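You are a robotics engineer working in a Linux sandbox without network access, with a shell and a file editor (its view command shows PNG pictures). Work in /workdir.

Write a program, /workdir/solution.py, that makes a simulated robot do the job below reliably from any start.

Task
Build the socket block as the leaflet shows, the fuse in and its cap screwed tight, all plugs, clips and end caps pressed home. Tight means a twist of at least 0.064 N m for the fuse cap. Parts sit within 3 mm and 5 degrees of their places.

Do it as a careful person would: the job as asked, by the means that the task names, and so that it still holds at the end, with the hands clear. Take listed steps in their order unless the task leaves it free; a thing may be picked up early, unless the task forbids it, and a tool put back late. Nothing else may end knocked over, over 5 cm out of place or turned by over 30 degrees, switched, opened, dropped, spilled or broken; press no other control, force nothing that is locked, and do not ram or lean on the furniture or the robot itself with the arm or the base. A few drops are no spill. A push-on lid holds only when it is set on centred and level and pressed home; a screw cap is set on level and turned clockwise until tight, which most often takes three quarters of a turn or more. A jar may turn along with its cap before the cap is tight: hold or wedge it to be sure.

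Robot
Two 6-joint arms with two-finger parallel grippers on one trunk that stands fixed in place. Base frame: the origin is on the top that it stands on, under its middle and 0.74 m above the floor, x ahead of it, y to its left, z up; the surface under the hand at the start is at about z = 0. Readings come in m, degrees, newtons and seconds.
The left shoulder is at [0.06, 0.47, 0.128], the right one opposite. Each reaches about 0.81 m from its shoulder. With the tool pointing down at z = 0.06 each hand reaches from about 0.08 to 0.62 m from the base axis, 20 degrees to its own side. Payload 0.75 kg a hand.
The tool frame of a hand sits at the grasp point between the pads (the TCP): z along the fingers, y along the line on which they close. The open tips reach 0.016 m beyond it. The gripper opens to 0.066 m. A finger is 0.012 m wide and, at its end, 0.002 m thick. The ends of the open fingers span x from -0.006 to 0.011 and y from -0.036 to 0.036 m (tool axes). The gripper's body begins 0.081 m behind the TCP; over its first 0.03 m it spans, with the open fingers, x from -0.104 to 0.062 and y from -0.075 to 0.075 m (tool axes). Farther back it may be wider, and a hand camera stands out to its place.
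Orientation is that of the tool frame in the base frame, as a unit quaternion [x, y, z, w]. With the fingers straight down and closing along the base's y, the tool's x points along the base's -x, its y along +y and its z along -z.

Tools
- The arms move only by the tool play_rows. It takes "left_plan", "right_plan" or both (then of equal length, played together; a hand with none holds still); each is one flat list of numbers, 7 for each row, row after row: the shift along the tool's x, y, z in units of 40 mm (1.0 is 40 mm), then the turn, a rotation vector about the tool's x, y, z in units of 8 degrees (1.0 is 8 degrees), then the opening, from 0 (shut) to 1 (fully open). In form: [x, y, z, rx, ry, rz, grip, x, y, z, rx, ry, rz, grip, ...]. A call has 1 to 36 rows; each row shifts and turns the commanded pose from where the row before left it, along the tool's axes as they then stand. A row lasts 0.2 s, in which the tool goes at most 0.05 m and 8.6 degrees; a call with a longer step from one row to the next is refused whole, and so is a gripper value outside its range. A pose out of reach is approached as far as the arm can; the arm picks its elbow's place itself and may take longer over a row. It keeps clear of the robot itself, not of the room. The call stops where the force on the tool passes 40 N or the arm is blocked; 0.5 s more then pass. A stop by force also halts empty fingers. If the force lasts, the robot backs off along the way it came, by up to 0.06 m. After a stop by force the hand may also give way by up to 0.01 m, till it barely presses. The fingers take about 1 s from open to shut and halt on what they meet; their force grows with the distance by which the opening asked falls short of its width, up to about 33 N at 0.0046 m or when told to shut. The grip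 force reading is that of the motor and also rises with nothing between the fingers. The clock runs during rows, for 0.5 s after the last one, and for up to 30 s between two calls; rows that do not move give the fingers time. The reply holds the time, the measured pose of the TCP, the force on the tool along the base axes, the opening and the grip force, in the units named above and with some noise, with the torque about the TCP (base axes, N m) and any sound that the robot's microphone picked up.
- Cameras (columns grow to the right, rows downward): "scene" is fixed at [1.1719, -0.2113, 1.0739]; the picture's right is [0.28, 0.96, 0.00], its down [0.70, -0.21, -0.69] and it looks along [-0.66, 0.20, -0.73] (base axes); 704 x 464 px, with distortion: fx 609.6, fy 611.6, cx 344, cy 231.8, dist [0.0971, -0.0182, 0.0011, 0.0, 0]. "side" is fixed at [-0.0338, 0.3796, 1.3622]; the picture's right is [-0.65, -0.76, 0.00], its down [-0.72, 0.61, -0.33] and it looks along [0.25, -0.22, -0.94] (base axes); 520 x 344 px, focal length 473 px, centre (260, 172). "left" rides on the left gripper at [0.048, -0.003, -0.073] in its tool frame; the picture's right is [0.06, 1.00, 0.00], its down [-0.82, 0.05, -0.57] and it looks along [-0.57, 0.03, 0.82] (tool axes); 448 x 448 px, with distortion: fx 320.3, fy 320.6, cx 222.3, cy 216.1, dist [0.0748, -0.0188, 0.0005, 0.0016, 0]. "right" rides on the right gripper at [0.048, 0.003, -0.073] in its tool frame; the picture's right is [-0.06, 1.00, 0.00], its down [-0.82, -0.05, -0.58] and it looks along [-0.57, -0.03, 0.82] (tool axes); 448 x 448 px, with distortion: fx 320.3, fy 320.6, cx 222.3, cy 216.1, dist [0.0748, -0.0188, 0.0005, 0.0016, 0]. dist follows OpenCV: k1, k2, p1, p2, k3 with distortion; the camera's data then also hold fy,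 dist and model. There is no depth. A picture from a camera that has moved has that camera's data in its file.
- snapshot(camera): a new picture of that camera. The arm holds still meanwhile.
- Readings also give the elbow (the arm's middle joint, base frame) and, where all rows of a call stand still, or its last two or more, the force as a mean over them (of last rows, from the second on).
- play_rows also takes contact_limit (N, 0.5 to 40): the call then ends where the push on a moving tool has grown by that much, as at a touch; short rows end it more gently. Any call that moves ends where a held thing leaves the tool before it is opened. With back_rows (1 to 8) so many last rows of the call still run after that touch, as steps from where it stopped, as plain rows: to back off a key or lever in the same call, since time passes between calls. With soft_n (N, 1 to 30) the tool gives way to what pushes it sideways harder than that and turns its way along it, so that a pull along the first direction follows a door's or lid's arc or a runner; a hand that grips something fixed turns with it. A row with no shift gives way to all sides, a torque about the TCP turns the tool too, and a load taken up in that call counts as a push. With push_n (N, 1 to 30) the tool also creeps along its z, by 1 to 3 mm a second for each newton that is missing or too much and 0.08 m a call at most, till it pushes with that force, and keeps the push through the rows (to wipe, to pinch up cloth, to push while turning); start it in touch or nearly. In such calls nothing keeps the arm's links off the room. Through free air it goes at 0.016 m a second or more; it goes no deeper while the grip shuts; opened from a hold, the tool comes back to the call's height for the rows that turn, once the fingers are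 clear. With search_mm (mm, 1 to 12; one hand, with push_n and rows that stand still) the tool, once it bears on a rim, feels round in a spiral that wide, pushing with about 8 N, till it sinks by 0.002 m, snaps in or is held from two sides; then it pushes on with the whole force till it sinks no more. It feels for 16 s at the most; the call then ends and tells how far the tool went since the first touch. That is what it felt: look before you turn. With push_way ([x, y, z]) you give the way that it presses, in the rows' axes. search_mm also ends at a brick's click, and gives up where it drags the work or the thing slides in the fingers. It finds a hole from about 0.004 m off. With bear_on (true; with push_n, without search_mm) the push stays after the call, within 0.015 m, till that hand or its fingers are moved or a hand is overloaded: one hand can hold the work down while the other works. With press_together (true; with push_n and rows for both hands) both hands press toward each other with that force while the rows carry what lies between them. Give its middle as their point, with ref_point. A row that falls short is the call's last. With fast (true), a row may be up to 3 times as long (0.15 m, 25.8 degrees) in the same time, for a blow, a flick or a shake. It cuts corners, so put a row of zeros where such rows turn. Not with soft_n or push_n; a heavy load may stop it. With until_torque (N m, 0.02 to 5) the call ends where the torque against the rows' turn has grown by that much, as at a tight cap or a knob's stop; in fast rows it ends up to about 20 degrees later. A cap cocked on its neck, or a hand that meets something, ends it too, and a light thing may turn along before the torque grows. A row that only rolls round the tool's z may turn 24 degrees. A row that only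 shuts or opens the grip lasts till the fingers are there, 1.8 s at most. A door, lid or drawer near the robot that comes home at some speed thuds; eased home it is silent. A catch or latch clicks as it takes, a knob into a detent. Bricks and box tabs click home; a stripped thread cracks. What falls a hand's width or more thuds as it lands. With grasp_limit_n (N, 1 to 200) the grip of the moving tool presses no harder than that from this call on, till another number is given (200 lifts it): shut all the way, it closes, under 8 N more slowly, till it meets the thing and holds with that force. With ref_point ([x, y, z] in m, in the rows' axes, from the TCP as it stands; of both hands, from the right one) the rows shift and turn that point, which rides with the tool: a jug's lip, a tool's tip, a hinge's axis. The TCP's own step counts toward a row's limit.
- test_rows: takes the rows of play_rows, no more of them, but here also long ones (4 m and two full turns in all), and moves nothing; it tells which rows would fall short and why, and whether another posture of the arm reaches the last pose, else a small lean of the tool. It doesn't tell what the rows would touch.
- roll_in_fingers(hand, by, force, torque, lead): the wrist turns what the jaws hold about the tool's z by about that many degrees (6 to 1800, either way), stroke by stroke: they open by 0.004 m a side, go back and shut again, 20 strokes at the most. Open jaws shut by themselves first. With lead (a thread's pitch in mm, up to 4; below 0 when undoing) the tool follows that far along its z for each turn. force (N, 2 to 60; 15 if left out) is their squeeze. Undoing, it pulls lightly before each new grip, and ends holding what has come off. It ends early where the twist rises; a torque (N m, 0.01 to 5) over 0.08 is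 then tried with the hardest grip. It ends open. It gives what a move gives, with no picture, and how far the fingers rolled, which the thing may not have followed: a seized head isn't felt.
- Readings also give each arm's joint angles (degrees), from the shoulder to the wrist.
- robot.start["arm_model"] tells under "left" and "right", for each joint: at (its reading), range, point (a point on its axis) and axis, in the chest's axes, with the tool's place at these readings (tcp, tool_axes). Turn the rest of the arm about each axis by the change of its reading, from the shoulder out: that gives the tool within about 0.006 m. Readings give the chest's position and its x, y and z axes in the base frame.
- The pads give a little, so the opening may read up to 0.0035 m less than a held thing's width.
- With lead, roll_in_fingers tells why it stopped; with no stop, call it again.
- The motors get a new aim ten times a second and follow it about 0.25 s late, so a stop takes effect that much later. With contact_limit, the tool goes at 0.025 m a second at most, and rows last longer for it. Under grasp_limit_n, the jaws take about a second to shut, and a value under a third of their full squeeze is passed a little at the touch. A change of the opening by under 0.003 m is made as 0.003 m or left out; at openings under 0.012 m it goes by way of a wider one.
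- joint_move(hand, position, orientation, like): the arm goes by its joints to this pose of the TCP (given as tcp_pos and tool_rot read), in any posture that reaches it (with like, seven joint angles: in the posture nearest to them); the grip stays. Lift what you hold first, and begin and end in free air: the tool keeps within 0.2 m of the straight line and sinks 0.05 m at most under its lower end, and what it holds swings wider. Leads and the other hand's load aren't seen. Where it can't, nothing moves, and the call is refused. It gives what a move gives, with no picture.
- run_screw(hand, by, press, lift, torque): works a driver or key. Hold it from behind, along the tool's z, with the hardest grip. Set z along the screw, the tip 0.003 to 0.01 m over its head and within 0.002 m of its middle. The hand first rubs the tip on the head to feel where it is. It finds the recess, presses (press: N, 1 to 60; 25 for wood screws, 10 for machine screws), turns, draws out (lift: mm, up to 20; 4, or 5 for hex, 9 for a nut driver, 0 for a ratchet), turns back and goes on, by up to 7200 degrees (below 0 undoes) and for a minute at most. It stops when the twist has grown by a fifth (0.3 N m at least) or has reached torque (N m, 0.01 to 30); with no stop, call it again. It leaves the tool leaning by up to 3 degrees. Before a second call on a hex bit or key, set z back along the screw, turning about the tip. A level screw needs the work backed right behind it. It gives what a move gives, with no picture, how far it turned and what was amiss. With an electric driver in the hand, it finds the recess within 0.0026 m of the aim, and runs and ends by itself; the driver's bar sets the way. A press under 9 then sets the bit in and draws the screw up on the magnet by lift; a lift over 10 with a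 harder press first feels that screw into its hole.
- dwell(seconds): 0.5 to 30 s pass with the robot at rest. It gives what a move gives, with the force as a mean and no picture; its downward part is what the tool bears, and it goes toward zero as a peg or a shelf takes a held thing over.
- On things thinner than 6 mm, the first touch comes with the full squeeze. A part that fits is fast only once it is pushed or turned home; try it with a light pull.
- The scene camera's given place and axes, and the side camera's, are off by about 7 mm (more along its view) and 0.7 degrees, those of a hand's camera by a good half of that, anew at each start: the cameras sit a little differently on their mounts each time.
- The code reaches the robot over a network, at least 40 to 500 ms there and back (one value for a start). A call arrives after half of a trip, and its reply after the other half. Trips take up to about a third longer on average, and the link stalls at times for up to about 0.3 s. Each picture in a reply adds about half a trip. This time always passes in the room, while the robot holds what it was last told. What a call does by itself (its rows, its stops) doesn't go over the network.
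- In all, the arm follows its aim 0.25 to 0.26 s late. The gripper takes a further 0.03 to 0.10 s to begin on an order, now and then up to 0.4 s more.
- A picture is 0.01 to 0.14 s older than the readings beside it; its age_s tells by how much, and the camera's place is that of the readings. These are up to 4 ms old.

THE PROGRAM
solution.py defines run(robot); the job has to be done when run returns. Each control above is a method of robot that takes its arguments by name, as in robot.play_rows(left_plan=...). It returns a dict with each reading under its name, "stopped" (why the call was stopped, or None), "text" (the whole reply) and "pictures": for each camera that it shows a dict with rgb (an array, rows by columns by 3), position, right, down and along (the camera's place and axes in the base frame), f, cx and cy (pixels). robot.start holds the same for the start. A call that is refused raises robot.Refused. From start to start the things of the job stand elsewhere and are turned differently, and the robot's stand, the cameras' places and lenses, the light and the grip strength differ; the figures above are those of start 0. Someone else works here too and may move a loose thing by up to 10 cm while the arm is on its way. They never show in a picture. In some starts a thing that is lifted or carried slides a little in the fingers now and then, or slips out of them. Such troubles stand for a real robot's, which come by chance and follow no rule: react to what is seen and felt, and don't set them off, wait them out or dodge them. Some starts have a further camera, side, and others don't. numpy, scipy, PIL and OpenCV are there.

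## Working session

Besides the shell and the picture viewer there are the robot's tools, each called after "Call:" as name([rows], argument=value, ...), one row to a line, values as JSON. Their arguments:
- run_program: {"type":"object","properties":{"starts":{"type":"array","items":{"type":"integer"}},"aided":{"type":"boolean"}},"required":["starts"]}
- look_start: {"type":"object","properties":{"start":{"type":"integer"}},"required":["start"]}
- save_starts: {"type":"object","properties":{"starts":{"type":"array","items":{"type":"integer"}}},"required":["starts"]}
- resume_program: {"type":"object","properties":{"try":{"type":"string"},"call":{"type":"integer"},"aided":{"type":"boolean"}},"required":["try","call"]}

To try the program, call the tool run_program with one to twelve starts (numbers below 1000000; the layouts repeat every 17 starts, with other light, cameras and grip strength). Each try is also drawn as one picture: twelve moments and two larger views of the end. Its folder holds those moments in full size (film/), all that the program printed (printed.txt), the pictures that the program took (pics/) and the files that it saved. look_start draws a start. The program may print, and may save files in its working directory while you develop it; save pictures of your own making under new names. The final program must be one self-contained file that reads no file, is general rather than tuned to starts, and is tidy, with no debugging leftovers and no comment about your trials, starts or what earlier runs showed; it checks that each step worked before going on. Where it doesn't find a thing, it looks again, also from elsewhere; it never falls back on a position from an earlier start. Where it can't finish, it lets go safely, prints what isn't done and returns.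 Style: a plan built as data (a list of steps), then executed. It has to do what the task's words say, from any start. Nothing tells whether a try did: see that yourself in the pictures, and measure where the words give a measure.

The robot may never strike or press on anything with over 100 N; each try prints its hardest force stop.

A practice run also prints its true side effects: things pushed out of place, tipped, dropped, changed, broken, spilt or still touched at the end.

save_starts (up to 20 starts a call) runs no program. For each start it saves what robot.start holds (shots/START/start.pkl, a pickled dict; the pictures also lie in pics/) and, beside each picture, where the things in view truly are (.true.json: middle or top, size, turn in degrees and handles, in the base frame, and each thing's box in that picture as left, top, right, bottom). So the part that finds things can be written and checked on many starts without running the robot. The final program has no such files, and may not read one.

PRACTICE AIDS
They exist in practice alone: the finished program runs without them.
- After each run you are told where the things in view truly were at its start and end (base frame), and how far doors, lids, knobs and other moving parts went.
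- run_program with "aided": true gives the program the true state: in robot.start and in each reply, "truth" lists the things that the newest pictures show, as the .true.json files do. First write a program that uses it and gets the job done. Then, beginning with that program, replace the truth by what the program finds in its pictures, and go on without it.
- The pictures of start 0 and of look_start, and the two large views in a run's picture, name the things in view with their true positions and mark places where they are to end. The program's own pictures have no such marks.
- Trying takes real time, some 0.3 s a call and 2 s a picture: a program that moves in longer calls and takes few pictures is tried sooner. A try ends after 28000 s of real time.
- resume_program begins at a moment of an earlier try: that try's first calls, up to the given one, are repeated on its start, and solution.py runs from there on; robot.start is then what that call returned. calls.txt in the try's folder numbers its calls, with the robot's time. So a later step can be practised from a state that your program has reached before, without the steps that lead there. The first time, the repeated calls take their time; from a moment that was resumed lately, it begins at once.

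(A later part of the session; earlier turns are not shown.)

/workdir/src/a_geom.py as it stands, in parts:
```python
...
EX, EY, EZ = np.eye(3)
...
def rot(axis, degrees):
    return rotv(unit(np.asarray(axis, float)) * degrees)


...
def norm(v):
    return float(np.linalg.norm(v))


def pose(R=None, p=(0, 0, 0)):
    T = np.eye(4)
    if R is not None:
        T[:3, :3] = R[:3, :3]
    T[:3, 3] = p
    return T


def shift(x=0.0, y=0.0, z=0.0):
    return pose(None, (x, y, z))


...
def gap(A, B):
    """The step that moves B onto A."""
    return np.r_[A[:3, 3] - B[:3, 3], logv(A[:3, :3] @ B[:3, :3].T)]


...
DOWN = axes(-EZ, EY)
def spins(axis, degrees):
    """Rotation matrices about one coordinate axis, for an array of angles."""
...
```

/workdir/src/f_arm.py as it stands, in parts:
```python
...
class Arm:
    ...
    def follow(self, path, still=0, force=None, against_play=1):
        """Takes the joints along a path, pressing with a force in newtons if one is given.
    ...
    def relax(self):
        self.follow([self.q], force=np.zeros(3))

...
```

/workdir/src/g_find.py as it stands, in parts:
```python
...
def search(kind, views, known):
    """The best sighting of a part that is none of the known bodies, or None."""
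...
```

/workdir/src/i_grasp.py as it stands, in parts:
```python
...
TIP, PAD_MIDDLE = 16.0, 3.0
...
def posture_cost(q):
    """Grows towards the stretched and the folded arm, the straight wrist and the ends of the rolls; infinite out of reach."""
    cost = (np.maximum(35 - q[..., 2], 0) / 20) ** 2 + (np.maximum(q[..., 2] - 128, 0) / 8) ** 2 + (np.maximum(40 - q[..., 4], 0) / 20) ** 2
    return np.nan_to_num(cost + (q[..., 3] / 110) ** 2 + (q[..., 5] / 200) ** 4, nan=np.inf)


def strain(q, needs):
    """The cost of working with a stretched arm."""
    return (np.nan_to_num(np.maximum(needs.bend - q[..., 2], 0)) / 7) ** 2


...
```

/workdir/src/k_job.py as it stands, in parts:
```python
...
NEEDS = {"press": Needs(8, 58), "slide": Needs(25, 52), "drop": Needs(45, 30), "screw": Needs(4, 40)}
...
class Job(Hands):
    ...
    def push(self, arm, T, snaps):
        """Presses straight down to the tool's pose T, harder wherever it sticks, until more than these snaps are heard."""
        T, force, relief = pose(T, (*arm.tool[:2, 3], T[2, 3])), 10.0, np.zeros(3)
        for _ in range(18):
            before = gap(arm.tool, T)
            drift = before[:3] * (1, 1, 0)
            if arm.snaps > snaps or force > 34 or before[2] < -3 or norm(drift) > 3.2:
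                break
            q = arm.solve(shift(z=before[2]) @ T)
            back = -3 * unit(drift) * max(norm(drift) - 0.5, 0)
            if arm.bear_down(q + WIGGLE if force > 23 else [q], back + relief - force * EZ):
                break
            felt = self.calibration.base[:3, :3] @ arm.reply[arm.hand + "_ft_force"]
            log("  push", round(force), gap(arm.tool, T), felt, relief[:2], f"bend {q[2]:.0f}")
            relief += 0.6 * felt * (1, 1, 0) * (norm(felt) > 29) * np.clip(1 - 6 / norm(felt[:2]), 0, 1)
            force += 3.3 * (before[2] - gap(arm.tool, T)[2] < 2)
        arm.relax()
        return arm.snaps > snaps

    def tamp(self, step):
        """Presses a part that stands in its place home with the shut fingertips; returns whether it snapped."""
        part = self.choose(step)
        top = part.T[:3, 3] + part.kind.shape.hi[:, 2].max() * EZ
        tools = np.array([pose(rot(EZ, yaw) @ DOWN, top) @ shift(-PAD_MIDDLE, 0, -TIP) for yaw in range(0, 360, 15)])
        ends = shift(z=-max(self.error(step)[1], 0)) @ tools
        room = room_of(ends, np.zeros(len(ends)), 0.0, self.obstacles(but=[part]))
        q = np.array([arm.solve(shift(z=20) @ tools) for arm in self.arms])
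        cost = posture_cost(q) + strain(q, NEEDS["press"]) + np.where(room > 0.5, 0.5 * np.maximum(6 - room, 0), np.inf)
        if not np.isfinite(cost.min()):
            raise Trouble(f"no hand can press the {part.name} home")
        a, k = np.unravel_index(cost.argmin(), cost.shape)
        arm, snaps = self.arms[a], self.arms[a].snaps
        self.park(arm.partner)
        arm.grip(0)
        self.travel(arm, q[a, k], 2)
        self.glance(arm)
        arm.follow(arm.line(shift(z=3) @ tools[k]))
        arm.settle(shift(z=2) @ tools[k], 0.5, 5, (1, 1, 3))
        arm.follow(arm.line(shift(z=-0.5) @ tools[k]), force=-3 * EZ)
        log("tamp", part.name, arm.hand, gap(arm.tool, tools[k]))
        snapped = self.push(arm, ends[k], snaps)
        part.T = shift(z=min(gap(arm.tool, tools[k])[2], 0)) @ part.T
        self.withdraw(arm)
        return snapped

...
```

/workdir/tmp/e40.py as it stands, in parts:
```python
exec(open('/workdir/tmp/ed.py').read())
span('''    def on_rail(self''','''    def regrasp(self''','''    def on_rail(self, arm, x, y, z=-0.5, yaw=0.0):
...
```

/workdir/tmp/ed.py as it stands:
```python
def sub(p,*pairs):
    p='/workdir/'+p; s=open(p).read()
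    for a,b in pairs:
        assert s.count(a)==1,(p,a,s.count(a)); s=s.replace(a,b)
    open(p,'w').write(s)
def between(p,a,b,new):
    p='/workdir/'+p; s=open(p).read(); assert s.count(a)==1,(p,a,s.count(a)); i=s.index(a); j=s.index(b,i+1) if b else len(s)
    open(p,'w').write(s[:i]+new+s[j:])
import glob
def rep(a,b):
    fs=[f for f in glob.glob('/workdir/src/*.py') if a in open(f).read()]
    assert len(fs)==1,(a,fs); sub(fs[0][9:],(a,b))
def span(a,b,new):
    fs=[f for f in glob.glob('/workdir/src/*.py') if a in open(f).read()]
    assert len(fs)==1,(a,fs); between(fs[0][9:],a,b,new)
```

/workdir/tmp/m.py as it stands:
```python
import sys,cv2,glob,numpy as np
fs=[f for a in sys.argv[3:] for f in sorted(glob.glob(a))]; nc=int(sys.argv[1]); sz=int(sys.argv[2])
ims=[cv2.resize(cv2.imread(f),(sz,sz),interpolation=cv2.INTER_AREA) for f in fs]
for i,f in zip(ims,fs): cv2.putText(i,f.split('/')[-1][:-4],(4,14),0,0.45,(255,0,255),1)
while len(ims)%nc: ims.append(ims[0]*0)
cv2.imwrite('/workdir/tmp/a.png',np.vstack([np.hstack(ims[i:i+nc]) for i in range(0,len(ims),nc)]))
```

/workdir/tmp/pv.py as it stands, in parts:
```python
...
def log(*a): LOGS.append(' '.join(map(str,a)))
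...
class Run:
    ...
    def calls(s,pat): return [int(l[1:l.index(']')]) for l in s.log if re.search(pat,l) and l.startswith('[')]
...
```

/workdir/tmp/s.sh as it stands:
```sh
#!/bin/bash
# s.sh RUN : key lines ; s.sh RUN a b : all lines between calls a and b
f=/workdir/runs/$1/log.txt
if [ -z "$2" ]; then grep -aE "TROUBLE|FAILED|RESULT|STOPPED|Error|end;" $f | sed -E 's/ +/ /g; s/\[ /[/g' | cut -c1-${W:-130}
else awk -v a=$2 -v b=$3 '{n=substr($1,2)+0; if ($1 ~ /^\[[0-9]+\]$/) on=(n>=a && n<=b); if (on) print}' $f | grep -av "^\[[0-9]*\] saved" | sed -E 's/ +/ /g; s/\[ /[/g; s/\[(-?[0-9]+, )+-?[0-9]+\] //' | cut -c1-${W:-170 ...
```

```bash
cd /workdir; ls runs/027_start36/ | grep "v1590\|v1613\|v01[01]"; python3 tmp/m.py 3 540 runs/027_start36/v1590* runs/027_start36/v1613* $(ls runs/027_start36/v01[01]*measure* | tail -2); grep -a "HEARD" runs/027_start36/log.txt | tr '\n' ' '; for d in runs/02[4-7]_*; do echo $d $(grep -a "HEARD.*pop" $d/log.txt | cut -d' ' -f1); done | awk 'NF>1'
```

```text
v0104_1_inspect.jpg
v0109_2_inspect.jpg
v0109_3_inspect.jpg
v1590_3_measure.jpg
v1590_4_measure.jpg
v1613_5_measure.jpg
v1613_6_measure.jpg
[116] HEARD snap [658] HEARD snap [956] HEARD snap [1042] HEARD snap [1122] HEARD snap [1201] HEARD snap [1283] HEARD snap [1336] HEARD snap [1380] HEARD snap [1446] HEARD snap [1490] HEARD snap [1491] HEARD pop [1558] HEARD pop [1576] HEARD snap runs/024_start1 [2056]
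runs/024_start12 [341] [921] [934] [949]
runs/024_start14 [1468]
runs/024_start15 [533] [1883]
runs/024_start2 [2064]
runs/024_start4 [307] [953] [1423] [1513]
runs/024_start6 [1562] [2060] [2120]
runs/024_start9 [385] [1203] [1284] [1695]
runs/025_start19 [380] [782] [797] [820] [822] [845]
runs/025_start25 [270]
runs/027_start29 [303] [794] [1216]
runs/027_start30 [2063] [2171] [2234]
runs/027_start32 [370]
runs/027_start33 [1170]
runs/027_start34 [2085]
runs/027_start35 [194] [867] [1631]
runs/027_start36 [1491] [1558]ls: cannot access 'runs/027_start36/v01[01]*measure*': No such file or directory
```

View /workdir/tmp/a.png

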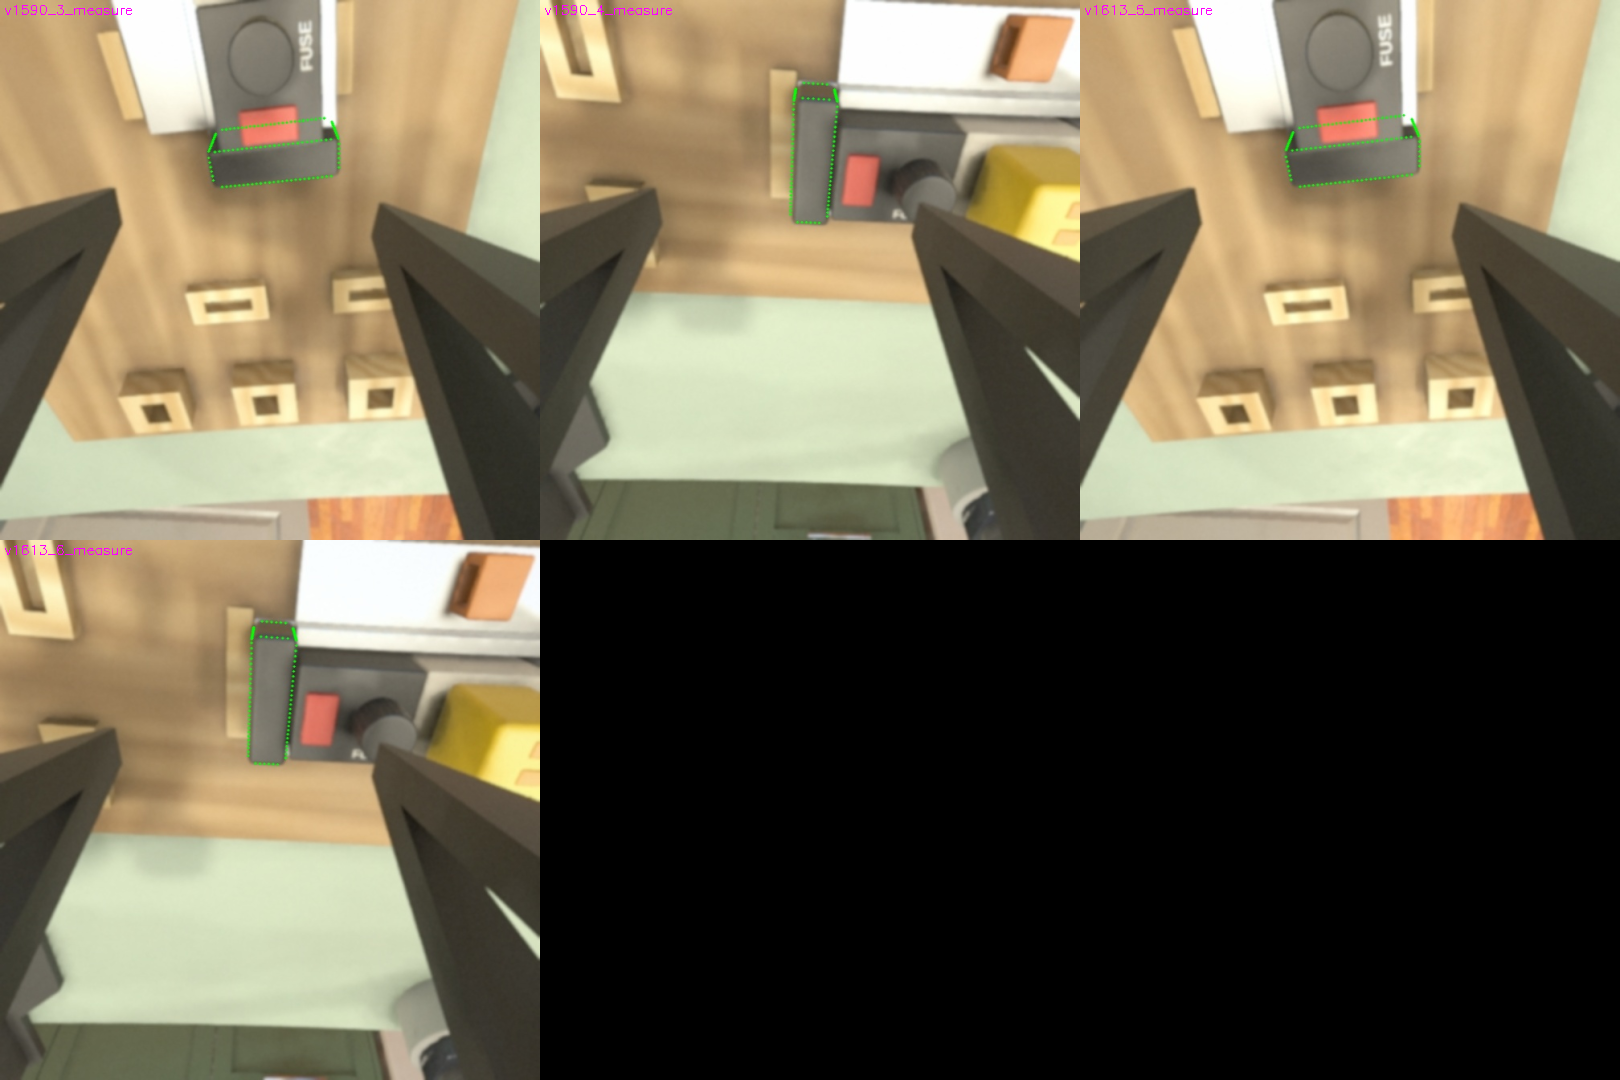

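```bash
cd /workdir; cat > tmp/pops.py <<'EOF'
import sys,glob,re
for f in sorted(sum((glob.glob(f'/workdir/runs/{r}_*/log.txt') for r in sys.argv[1:]),[])):
    L=[re.sub(' +',' ',l.strip()) for l in open(f,errors='ignore')]; step=''
    for i,l in enumerate(L):
        if '=== step' in l: step=' '.join(l.split()[3:-2])
        if 'HEARD' in l and 'pop' in l:
            nxt=next((m for m in L[i+1:] if 'HEARD' in m),'')
            prev=next((m for m in L[:i][::-1] if 'HEARD' in m),'')
            print(f.split('/')[-2][4:],step,'|',prev,'|',l,'|',nxt,'|',L[i-1][:46],'>>',L[i+1][:46])
    print('   end',[l for l in L if 'saved' in l][-1:])
EOF
python3 tmp/pops.py 027 025 024 | grep -v "end \[\]"
```

```text
start1 18 white stick t | [1861] HEARD snap | [2056] HEARD pop | [2259] HEARD snap | [2055] TROUBLE Trouble('the left arm met somet >> [2059] inspect 1 plug timer [ 0.79 0.91 2.98 1
   end ['[1869] saved s18']
start12 2 white outlet t | [120] HEARD snap | [341] HEARD pop | [342] HEARD snap | [340] slide to 76.0 0 1.0 [ 0.83 0.2 0.09 -0.1 >> [342] HEARD snap
start12 9 fuse cap t | [692] HEARD snap | [921] HEARD pop | [924] HEARD snap | [908] stroke [ 0.05 0.01 -0.03] [-0.6 -1.23 2. >> [922] stroke [-0.02 0.08 0.05 0.04 -0.03 0.05 
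start12 9 fuse cap t | [924] HEARD snap | [934] HEARD pop | [937] HEARD snap | [924] HEARD snap >> [935] stroke [0.04 0.06 0.04 0.01 0.02 0.01 0.
start12 9 fuse cap t | [937] HEARD snap | [949] HEARD pop | [952] HEARD snap | [937] HEARD snap >> [950] stroke [-0. 0.07 0.07 0.05 -0.01 0.03 0.
   end ['[1610] saved s18']
start14 12 outlet tester t | [1384] HEARD snap | [1468] HEARD snap, pop | [1470] HEARD snap | [1467] push 29.500000000000004 [-1.88 1.8 1.64 >> [1468] push 32.800000000000004 [-2.07 2.01 -0.
   end ['[1914] saved s18']
start15 3 grey outlet t | [111] HEARD snap | [533] HEARD pop | [534] HEARD snap | [532] slide to 9.5 0 1.0 [ 0.8 1.16 -0.41 0.27 >> [533] slide to 26.0 0 1.0 [ 0.51 0.71 -0.3 -0.
start15 18 white stick t | [1823] HEARD snap | [1883] HEARD snap, pop | [1885] HEARD snap | [1882] push 22.900000000000002 [ 0.1 -0.6 5.41 >> [1883] push 26.200000000000003 [-0.3 -1.47 1. 
   end ['[1891] saved s18']
start2 15 purple stick t | [2003] HEARD snap | [2064] HEARD pop | [2065] HEARD snap, snap | [2063] push 16.3 [-0.3 -0.5 4.82 0.07 -0.06 0. >> [2064] push 19.6 [-0.61 -1.3 2.13 -0.04 0.06 0
   end ['[2240] saved s18']
start4 2 white outlet t | [112] HEARD snap | [307] HEARD pop | [308] HEARD snap | [306] slide to 61.2 0 1.0 [ 0.42 2.21 -0.56 0. >> [307] slide to 76.0 0 1.0 [ 0.14 0.25 -0.13 -0
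start4 9 fuse cap t | [755] HEARD snap | [953] HEARD pop | [954] HEARD snap | [939] stroke [ 0.03 0.06 0.05 0.07 -0. 0.01 -0 >> [953] STOPPED left stopped in row 6 (left hand
start4 13 plug timer t | [1334] HEARD snap | [1423] HEARD pop | [1424] HEARD snap | [1422] feel 7 [-0.62 0.75 -6.12 0.37 -0. 0.16] >> [1423] push 13.0 [-0.2 -0.3 13.29 0.21 -0.17 0
start4 14 phone charger t | [1451] HEARD snap | [1513] HEARD pop | [1514] HEARD snap | [1512] push 29.500000000000004 [-0.9 -0.76 4.7 >> [1513] push 32.800000000000004 [-1. -0.98 2.45
   end ['[1764] saved s18']
start6 13 plug timer t | [1157] HEARD snap | [1562] HEARD snap, pop | [1564] HEARD snap | [1561] push 22.900000000000002 [-0.29 0.64 4.4 >> [1562] push 26.200000000000003 [-0.78 1.1 0.4 
start6 15 purple stick t | [1948] HEARD snap | [2060] HEARD pop | [2118] HEARD snap | [2059] closed 7.8 of 8.8 [ 0.29 -0.34 0.97 -0. >> [2061] inspect 1 purple stick [-0.14 -0.07 -0.
start6 15 purple stick t | [2118] HEARD snap | [2120] HEARD pop | [2171] HEARD snap | [2118] HEARD snap >> [2123] hover [ 0.6 -1. ] [ 0.71 -0.82 0.79 -0.
   end ['[2293] saved s18']
start9 2 white outlet t | [181] HEARD snap | [385] HEARD pop | [387] HEARD snap | [384] slide to 66.4 0 1.0 [ 0.54 2.37 -0.22 0. >> [385] slide to 76.0 0 1.0 [ 0.21 0.09 -0.32 -0
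start9 12 outlet tester t | [1119] HEARD snap | [1203] HEARD pop | [1205] HEARD snap | [1202] push 22.900000000000002 [-0.4 0.45 5.86 >> [1203] push 26.200000000000003 [-0.81 1.27 3.1
start9 13 plug timer t | [1207] HEARD snap | [1284] HEARD pop | [1286] HEARD snap | [1283] push 22.900000000000002 [-0.41 0.46 7.0 >> [1284] push 26.200000000000003 [-1.59 0.69 4.8
start9 18 white stick t | [1655] HEARD snap | [1695] HEARD pop, snap | [1697] HEARD snap | [1694] push 19.6 [-0.8 -0.39 5.24 0.16 0.28 0. >> [1695] push 22.900000000000002 [-1.03 -1.7 1.2
   end ['[1703] saved s18']
start19 3 grey outlet | [98] HEARD snap | [380] HEARD pop | [381] HEARD snap | [379] slide to 12.1 0 1.0 [ 1.6 2.7 -0.4 0.26  >> [380] slide to 26.0 0 1.0 [ 1.19 0.8 -0.43 0.0
start19 9 fuse cap | [657] HEARD snap | [782] HEARD pop | [783] HEARD snap | [781] twist -0.02 [-1.12 -1.46 2.29] >> [783] HEARD snap
start19 9 fuse cap | [783] HEARD snap | [797] HEARD pop | [805] HEARD snap | [796] twist 0.06 [ 0.6 -0.55 1.85] >> [797] twist 0.05 [ 0.58 -0.54 1.86]
start19 9 fuse cap | [805] HEARD snap | [820] HEARD pop | [821] HEARD snap | [819] twist 0.08 [ 1.18 -1.65 1.25] >> [820] twist 0.02 [ 0.39 -2.09 1.36]
start19 9 fuse cap | [821] HEARD snap | [822] HEARD pop | [828] HEARD snap | [821] twist 0.04 [-0.16 -2.24 1.48] >> [822] twist 0.03 [-0.56 -2.29 1.18]
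start19 9 fuse cap | [828] HEARD snap | [845] HEARD pop | [852] HEARD snap | [844] twist 0.05 [ 0.73 -1.04 0.16] >> [845] twist 0.05 [ 0.39 -1.16 0.04]
   end ["[1539] saved s18 {'snap': 17, 'pop': 6}"]
start25 2 white outlet | [114] HEARD snap | [270] HEARD pop | [272] HEARD snap | [269] slide to 59.7 0 1.0 [ 1.57 2.72 -0.15 0. >> [270] slide to 76.0 0 1.0 [ 1.02 0.51 0.39 -0.
   end ["[1244] saved s14 {'snap': 7, 'pop': 1}"]
start29 2 white outlet | [111] HEARD snap | [303] HEARD pop | [305] HEARD snap | [302] slide to 64.6 0 1.0 [ 1.58 2.67 0.58 0.1 >> [303] slide to 76.0 0 1.0 [ 1.38 0.26 0.48 -0.
start29 8 fuse | [580] HEARD snap | [794] HEARD pop | [795] HEARD snap | [793] sink 3 [ 1.13 -3.1 2.94 -0.81 -0.49 -0.0 >> [794] sink 4 [ 0.82 -2.91 1.16 -0.6 -0.35 -0.0
start29 12 outlet tester | [1149] HEARD snap | [1216] HEARD pop | [1220] HEARD snap | [1215] inspect 1 outlet tester [-5.41 0.35 -5. >> [1216] STOPPED right stopped in row 9 (right h
   end ["[1683] saved s18 {'snap': 14, 'pop': 3}"]
start30 16 pink stick | [2062] HEARD snap | [2063] HEARD pop | [2066] HEARD snap | [2062] push 20 [-0.17 -1.39 0.77 -0.61 0.02 0. >> [2063] pressed pink stick False [-1.33 -0.85 1
start30 17 teal stick | [2066] HEARD snap | [2171] HEARD snap, pop | [2176] HEARD snap | [2170] push 20 [-0.09 -0.08 4.92 -0.05 -0.5 0. >> [2171] push 23 [-0.46 -1.13 0.9 -0.44 -0.91 0.
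start30 18 white stick | [2176] HEARD snap | [2234] HEARD snap, pop | [2235] HEARD snap | [2233] push 20 [-0.18 0.12 5.29 -0.24 -0.31 0. >> [2234] push 23 [ 0.34 -1.16 0.74 -0.8 -0.4 0.4
   end ["[2244] saved s18 {'snap': 14, 'pop': 3}"]
   end ["[1863] saved s18 {'snap': 11}"]
start32 3 grey outlet | [118] HEARD snap | [370] HEARD pop | [371] HEARD snap | [369] slide to 10.9 0 1.0 [ 0.4 2.03 -0.41 0.3 >> [370] slide to 26.0 0 1.0 [ 0.19 0.8 -0.32 0.0
   end ["[1519] saved s18 {'snap': 12, 'pop': 1}"]
start33 12 outlet tester | [1087] HEARD snap | [1170] HEARD pop, snap | [1178] HEARD snap | [1169] push 20 [-0.35 -0.2 3.86 0.25 -0.48 -0. >> [1170] push 23 [-0.51 0.61 0.43 0.78 -0.85 -0.
   end ["[1568] saved s18 {'snap': 12, 'pop': 1}"]
start34 18 white stick | [2044] HEARD snap | [2085] HEARD pop, snap | [2086] HEARD snap | [2084] push 17 [-0.19 -0.09 5.27 -0.07 -0.21 0 >> [2085] push 20 [-0.51 -0.34 0.98 -0.4 -0.05 0.
   end ["[2095] saved s18 {'snap': 12, 'pop': 1}"]
start35 1 switch module | [115] HEARD snap | [194] HEARD pop | [196] HEARD snap | [193] slide to 115.2 0 1.0 [ 1.33 3.6 -0.68 0. >> [194] slide to 126.0 0 1.0 [ 0.36 0.5 -0.31 -0
start35 9 fuse cap | [646] HEARD snap | [867] HEARD pop | [872] HEARD snap | [866] twist -0.02 [ 1.22 -0.68 1.25] >> [867] twist 0.04 [ 0.66 -0.56 1.36]
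start35 18 white stick | [1630] HEARD snap | [1631] HEARD pop | [1634] HEARD snap | [1630] push 23 [-0.49 -0.32 0.95 0.16 0.16 0.2 >> [1631] pressed white stick False [-1.14 -0.32 
   end ["[1664] saved s18 {'snap': 14, 'pop': 3}"]
start36 18 white stick | [1490] HEARD snap | [1491] HEARD pop | [1558] HEARD pop | [1490] push 23 [-0.31 -0.31 0.67 -0.07 0.01 0. >> [1491] pressed white stick False [-0.03 -0.55 
start36 18 white stick | [1491] HEARD pop | [1558] HEARD pop | [1576] HEARD snap | [1557] at grasp end cap [ 0.43 0.23 0.71 -0.15 >> [1558] closed 56.9 of 57.6 [-0.08 -0.07 0.01 -
   end ["[1852] saved s18 {'snap': 12, 'pop': 2}"]
```

```bash
cd /workdir; python3 - <<'EOF'
import glob,re,collections
C=collections.Counter()
for d in sorted(glob.glob('runs/02[4-8]_*')):
    try: calls={int(l.split()[0]):l.strip() for l in open(d+'/calls.txt') if l[:6].strip()[:1].isdigit()}
    except Exception as e: continue
    for l in open(d+'/log.txt',errors='ignore'):
        if 'HEARD' in l:
            c=int(l[1:l.index(']')]); k=re.search('play_rows|snapshot|joint_move',calls.get(c,'')); C[(k and k[0],l.split('HEARD')[1].strip())]+=1
print(C)
EOF
sed -n 1488,1497p runs/027_start36/calls.txt | cut -c1-200
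```

```text
Counter({('play_rows', 'snap'): 227, ('play_rows', 'pop'): 35, ('play_rows', 'snap, pop'): 5, ('play_rows', 'pop, snap'): 3, ('play_rows', 'snap, snap'): 1, ('play_rows', 'thud'): 1})
1488 2674.0 s play_rows
1489 2675.0 s play_rows
1490 2677.7 s play_rows
1491 2678.5 s play_rows
1492 2678.6 s snapshot
1493 2678.9 s snapshot
1494 2680.2 s play_rows
1495 2681.7 s play_rows
1496 2682.5 s joint_move
1497 2686.6 s play_rows
```

```bash
cd /workdir; python3 - <<'EOF'
exec(open('/workdir/tmp/ed.py').read())
rep('''            force += 3.3 * (before[2] - gap(arm.tool, T)[2] < 2)
        arm.relax()
''','''            force += 3.3 * (before[2] - gap(arm.tool, T)[2] < 2)
        arm.follow([arm.q], force=-5 * EZ)
''')
rep('''        tools = np.array([pose(rot(EZ, yaw) @ DOWN, top) @ shift(-PAD_MIDDLE, 0, -TIP) for yaw in range(0, 360, 15)])
''','''        yaws, leans = np.array(list(itertools.product(range(0, 360, 15), (0, 15, -15)))).T
        tools = np.array([pose(R, top) for R in spins(2, yaws) @ spins(1, leans) @ DOWN]) @ shift(-PAD_MIDDLE, 0, -TIP)
''')
rep('''        cost = posture_cost(q) + strain(q, NEEDS["press"]) + np.where(''','''        cost = posture_cost(q) + strain(q, NEEDS["press"]) + np.abs(leans) / 6 + np.where(''')
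EOF
W=170 tmp/s.sh 027_start29 1185 1240 | grep -v "feel\|hover\|  push"; ls runs/027_start29/ | grep "v1[12][0129]"; sed -n 1,130p src/i_grasp.py
```

```text
[1190] confirm outlet tester [-1.27 1.39 -0.03 -0. -0.01 -0.1 ] <fill 0.71 edges 0.85/159 q 2.41 lead 20>
[1190] plan outlet tester 4.4 [('pick', 'right', 0), ('pass', 'right', 55), ('fit', 'left', 0)]
[1192] before grasp outlet tester [0.25 0.1 0.31 0.04 0.02 -0.11] <fill 0.72 edges 0.91/94 q 2.54 lead 0> <cam 0.71/168 ok 0.9>
[1196] at grasp outlet tester [-0.26 0.16 0.08 0.06 0.03 0.1 ] sweep 7.0 width 49.9
[1197] closed 34.9 of 35.8 [-0.57 -0.83 -0.04 -0.18 0.3 0.1 ]
[1199] inspect 1 outlet tester [1.06 -1.92 1.2 -0.22 45.95 0.01] share 0.71 of 68 lead 20 width 34.9 <cam 0.70/105 ok 1.3>
[1199] plan outlet tester 12.9 [('pass', 'right', 45), ('put', 'left', 0), ('pick', 'right', 0), ('pass', 'right', 52), ('fit', 'left', 0)]
[1202] inspect 1 outlet tester [-0.87 0.32 3.21 0.11 -2.14 -0.13] share 0.61 of 71 lead 20 width 34.9 <cam 0.00/0 UNTRUSTED 0.0>
[1204] hand over outlet tester [-0.8 -0.53 0.94 -0.33 0.17 -0.14] share 0.35 of 79 <cam 0.64/196 ok 0.4> [0.35, 0.28, 0.35, 0.26, 0.32]
[1208] STOPPED left stopped in row 1 (left hand): the held thing left the tool; the commanded pose is now the measured one
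[1209] at grasp outlet tester [1.69 -0.99 -8.06 0.63 0.71 0.09] sweep 4.5 width 41.5
[1210] TROUBLE Trouble('the left hand did not get the outlet tester') 
[1210] plan outlet tester 12.0 [('put', 'right', 44), ('pick', 'right', 15), ('pass', 'right', 36), ('fit', 'left', 0)]
[1215] inspect 1 outlet tester [-5.41 0.35 -5.27 0.09 45.13 0.09] share 0.69 of 62 lead 20 width 34.9 <cam 0.00/0 UNTRUSTED 0.0>
[1216] HEARD pop
[1216] STOPPED right stopped in row 9 (right hand): the arm was blocked (hand on something outside); the commanded pose is now the measured one
[1217] STOPPED right stopped in row 4 (right hand): the arm was blocked (hand on something outside); the commanded pose is now the measured one
[1218] BLOCKED right [-11.2 -9.64 -65.7 -7.52 4.3 0.14] [-15.1, -24.8, 23.5]
[1220] HEARD snap
[1222] lowered outlet tester [10.52 8.84 61.45 6.7 -6.99 0.29]
[1223] STOPPED right stopped in row 1 (right hand): the force on the tool passed its limit at 40 N (the readings are from after the stop); the commanded pose is now the m
[1224] STOPPED right right hand out of reach, approached as far as the arm can
[1231] confirm outlet tester [-3.79 5.57 -55.9 2.91 96.96 -2.39] <fill 0.71 edges 0.87/90 q 2.44 lead 10>
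[1234] confirm outlet tester [-3.94 5.44 -55.89 2.37 96.97 -1.94] <fill 0.69 edges 0.86/147 q 2.41 lead 7>
[1236] confirm outlet tester [-3.93 5.36 -55.9 2.45 96.97 -2. ] <fill 0.72 edges 0.86/189 q 2.44 lead 13>
[1236] plan outlet tester 5.8 [('pick', 'right', 15), ('pass', 'right', 47), ('fit', 'left', 0)]
[1239] before grasp outlet tester [0.18 0.19 0.12 0.06 0.15 -0.56] <fill 0.80 edges 0.78/78 q 2.37 lead 0> <cam 0.71/166 ok 0.7>
v1101_3_inspect.jpg
v1111_4_confirm.jpg
v1111_5_confirm.jpg
v1113_6_before.jpg
v1118_7_inspect.jpg
v1120_8_inspect.jpg
v1122_9_pass.jpg
v1190_2_confirm.jpg
v1190_3_confirm.jpg
v1192_4_before.jpg
v1199_5_inspect.jpg
v1202_6_inspect.jpg
v1204_7_pass.jpg
v1215_8_inspect.jpg
v1291_4_measure.jpg
v1291_5_measure.jpg


# ---------------------------------------------------------------- grasps and regrasps

TIP, PAD_MIDDLE = 16.0, 3.0
PAD = shift(PAD_MIDDLE, 0, 8)
NARROW, SHALLOW = 2.5, 6.5
# The tool's tilt that costs as much as half a hand-over, and the elbow's bend below which a pose costs more.
Needs = collections.namedtuple("Needs", "lean bend")
CASUAL = Needs(60, 0)


def room_of(tools, widths, sweep, solids, table=True):
    """The clearance of the gripper at each of the poses."""
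    out = np.empty(len(tools))
    for width in np.unique(widths):
        points, pad = gripper_skin(float(width), min(sweep, (OPEN - width) / 2))
        chosen = widths == width
        out[chosen] = (clearance(apply(tools[chosen], points), solids, 12, table) - pad).min(-1)
    return out


@functools.lru_cache(maxsize=None)
def grasps_of(kind):
    """The ways to hold a kind of part: the tool's poses in its frame, the widths, and the costs."""
    rows = []
    for k in kind.jaws:
        i, j = (k + 1) % 3, (k + 2) % 3
        middle, width = kind.span(k)
        for angle, flip in itertools.product(range(0, 360, 15), (1, -1)):
            along = np.cos(np.radians(angle)) * np.eye(3)[i] + np.sin(np.radians(angle)) * np.eye(3)[j]
            R = axes(along, flip * np.eye(3)[k])
            length, breadth = (1 / np.abs(R[:, n] / kind.half).max() for n in (2, 0))
            square = angle % 90 == 0
            depths = {length + 3, length + 6} if k == 2 else {min(d, max(2 * length - 3.5, length + 2)) for d in (10, 17, 25)[:3 - kind.stands]}
            depths |= {SHALLOW} if square and k < 2 and length > 12 else set()
            for depth, aside in itertools.product(depths, (0, breadth - 5.5, 5.5 - breadth) if square and breadth > 8.5 and k < 2 else (0,)):
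                place = middle + (depth - length - TIP) * along + (aside - PAD_MIDDLE) * R[:, 0]
                cost = 0.1 * max(0, 17 - depth) + 0.04 * abs(aside) + 0.2 * (not square) + 0.15 * max(0, width / 2 - 25)
                cost += (k == 2) + 3 * (depth == SHALLOW and length > 12)
                rows += [(turn(EZ, spin) @ pose(R, place), width, cost) for spin in (range(0, 180, 30) if kind.is_round else (0,))]
    T, width, cost = (np.array(column) for column in zip(*rows))
    keep = room_of(T, width + 1.2, 0.0, kind.shape.solids, False) > 0.3
    return T[keep], width[keep], cost[keep]


@functools.lru_cache(maxsize=None)
def slanting_grasps_of(kind):
    """The same for fingers that meet the part at a slant, so that it turns between them as they shut."""
    T, _, cost = grasps_of(kind)
    slants = np.array([-26, -13, 13, 26])
    T = np.concatenate([T @ PAD @ turn(EX, slant) @ inv(PAD) for slant in slants])
    width, cost = np.ceil([gape(kind, grasp) for grasp in T]), (cost + np.abs(slants[:, None]) / 13).ravel()
    keep = width < OPEN - 2 * NARROW
    return T[keep], width[keep], cost[keep]


def gape(kind, grasp):
    """The opening in which the part just fits between the fingers."""
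    x, y, z = apply(inv(grasp), kind.skin).T
    return max(width_of(kind, grasp), 2 * np.abs(y[(np.abs(x - PAD_MIDDLE) < 6 + 0.3 * (TIP - z)) & (z < TIP)]).max(initial=0))


def pinched(kind, grasp):
    """The nearest grasp in which the part lies flat and in the middle between the fingers."""
    P = inv(grasp)
    if kind.is_round:
        P = P @ turn(EZ, heading(P[1, :3]))
    k = np.abs(P[1, :3]).argmax()
    normal = P[:3, k] * np.sign(P[1, k])
    R, middle = rotv(unit(np.cross(normal, EY)) * angle_between(normal, EY)) @ P[:3, :3], kind.span(k)[0]
    return inv(pose(R, apply(P, middle) * (1, 0, 1) - R @ middle))


def width_of(kind, grasp):
    return kind.span(np.abs(grasp[:3, 1]).argmax())[1]


def posture_cost(q):
    """Grows towards the stretched and the folded arm, the straight wrist and the ends of the rolls; infinite out of reach."""
    cost = (np.maximum(35 - q[..., 2], 0) / 20) ** 2 + (np.maximum(q[..., 2] - 128, 0) / 8) ** 2 + (np.maximum(40 - q[..., 4], 0) / 20) ** 2
    return np.nan_to_num(cost + (q[..., 3] / 110) ** 2 + (q[..., 5] / 200) ** 4, nan=np.inf)


def strain(q, needs):
    """The cost of working with a stretched arm."""
    return (np.nan_to_num(np.maximum(needs.bend - q[..., 2], 0)) / 7) ** 2


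@functools.lru_cache(maxsize=None)
def meeting_places():
    turns = Rotation.random(2500, random_state=0).as_matrix()
    return np.array([pose(R, (260 + 40 * (k % 3), 50 * (k // 3 % 3 - 1), 190 + 50 * (k // 9 % 2))) for k, R in enumerate(turns)])


def meeting(cell, holder, grasp, approach):
    """A pose in the air for a held part at which the other arm can take these poses in the part's frame."""
    places, other = cell.calibration.base @ meeting_places(), holder.partner
    own, others = holder.solve(places @ grasp), [other.solve(places @ T) for T in approach]
    cost = posture_cost(own) + posture_cost(holder.solve(places @ grasp @ shift(z=-50))) + sum(posture_cost(q) for q in others)
    solids = cell.obstacles()
    for k in np.argsort(cost)[:25]:
        if np.isfinite(cost[k]) and all(np.abs(q[k] - others[0][k]).max() < 60 for q in others):
            tools = places[k] @ np.array([grasp, *approach])
            links = holder.solids(own[k])[-2:]
            if (room_of(tools, np.full(len(tools), OPEN), 0.0, solids) > 4.9).all() and \
                    (room_of(tools[1:], np.full(len(approach), OPEN), 0.0, links) > 4.9).all():
                return places[k]
    return None


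def resting_places(cell, part):
    """Poses on the table between the arms in which the part lies still."""
    kind, base, solids = part.kind, cell.calibration.base, cell.obstacles(but=[part])
    ups = [EZ] if kind.stands else [EZ, -EZ] if kind.is_round else [EX, -EX, EY, -EY, -EZ]
    found = []
    for up, (x, level), aside in itertools.product(ups, ((-74, BOARD_TOP), (-155, 0)), (0, -45, 45)):
        height = np.abs(up) @ kind.half
        if height < 1.9 * np.sort(kind.half * (1 - np.abs(up)))[1]:
            poses = np.array([pose(rot(EZ, yaw) @ axes(up, (1, 1, 1) if kind.is_round else np.roll(up, 1)).T,
                                   (x, base[1, 3] + aside, level + height)) for yaw in range(0, 1 if kind.is_round else 360, 30)])
            room = clearance(apply(poses, kind.skin), solids[1:], table=False).min(-1)
            if not (aside and any(norm(T[:3, 3] - (x, base[1, 3], level + height)) < 1 for T in found)):
                found += list(poses[room > 4])
    return found


class Holds:
    """What it costs to hold a part at its stations, which are its goals, the places to rest it, and the place where it lies.
```

```bash
cd /workdir; python3 tmp/m.py 3 520 runs/027_start29/v119[029]* runs/027_start29/v120* runs/027_start29/v1215* | tail -1; cat > tmp/sw.py <<'EOF'
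import sys,glob,re
import numpy as np
def vec(s): return [np.array(x.split(),float) for x in re.findall(r'\[([-\d\. e]+)\]',s)]
n=0
for f in sorted(sum((glob.glob(f'/workdir/runs/{r}_*/log.txt') for r in sys.argv[1:]),[])):
    for l in open(f,errors='ignore'):
        b=l.split('] ',1)[-1]
        if b.startswith('inspect'):
            n+=1; v=vec(b)[0]
            if np.linalg.norm(v[3:])>14 or np.linalg.norm(v[:3])>7: print(f.split('/')[-2],re.sub(' +',' ',l.strip())[:115])
print(n)
EOF
python3 tmp/sw.py 025 027 028
```

```text
027_start29 [868] inspect 1 fuse cap [ 0.35 0.15 -2.39 0.01 -179.89 0.01] share 0.60 of 87 lead 8 width 19.4 <cam 0.75/183 ok 1
027_start29 [1199] inspect 1 outlet tester [ 1.06 -1.92 1.2 -0.22 45.95 0.01] share 0.71 of 68 lead 20 width 34.9 <cam 0.70/105
027_start29 [1215] inspect 1 outlet tester [-5.41 0.35 -5.27 0.09 45.13 0.09] share 0.69 of 62 lead 20 width 34.9 <cam 0.00/0 U
027_start31 [150] inspect 1 switch module [-3.43 0.01 11.4 -0.05 -5.9 0.33] share 0.81 of 208 lead 20 width 41.3 <cam 0.83/330 
027_start33 [1061] inspect 1 clip [-4.47 -0.07 5.67 -0.03 0.07 0.05] share 0.82 of 94 lead 20 width 21.3 <cam 0.88/442 ok 1.7>
027_start33 [1236] inspect 1 plug timer [ -0.64 -0.04 0.57 -0.52 0. 179.91] share 0.73 of 160 lead 1 width 41.2 <cam 0.94/132 o
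027_start34 [69] inspect 1 end cap [-0.45 0.06 -1.15 -0.02 16.7 -0.16] share 0.89 of 126 lead 20 width 56.8 <cam 0.70/69 ok 1.0
027_start35 [1308] inspect 1 phone charger [ 0.57 0.26 -1.65 -173.53 0.15 47.79] share 0.55 of 134 lead 2 width 31.0 <cam 0.78/
027_start35 [1311] inspect 1 phone charger [ 0.33 0.14 0.02 -173. 0.97 49.56] share 0.64 of 120 lead 0 width 31.0 <cam 0.92/175
027_start35 [1348] inspect 1 phone charger [ 0.1 -0.02 -0.07 34.15 -0.2 176.7 ] share 0.76 of 63 lead 1 width 29.2 <cam 0.77/17
899
```

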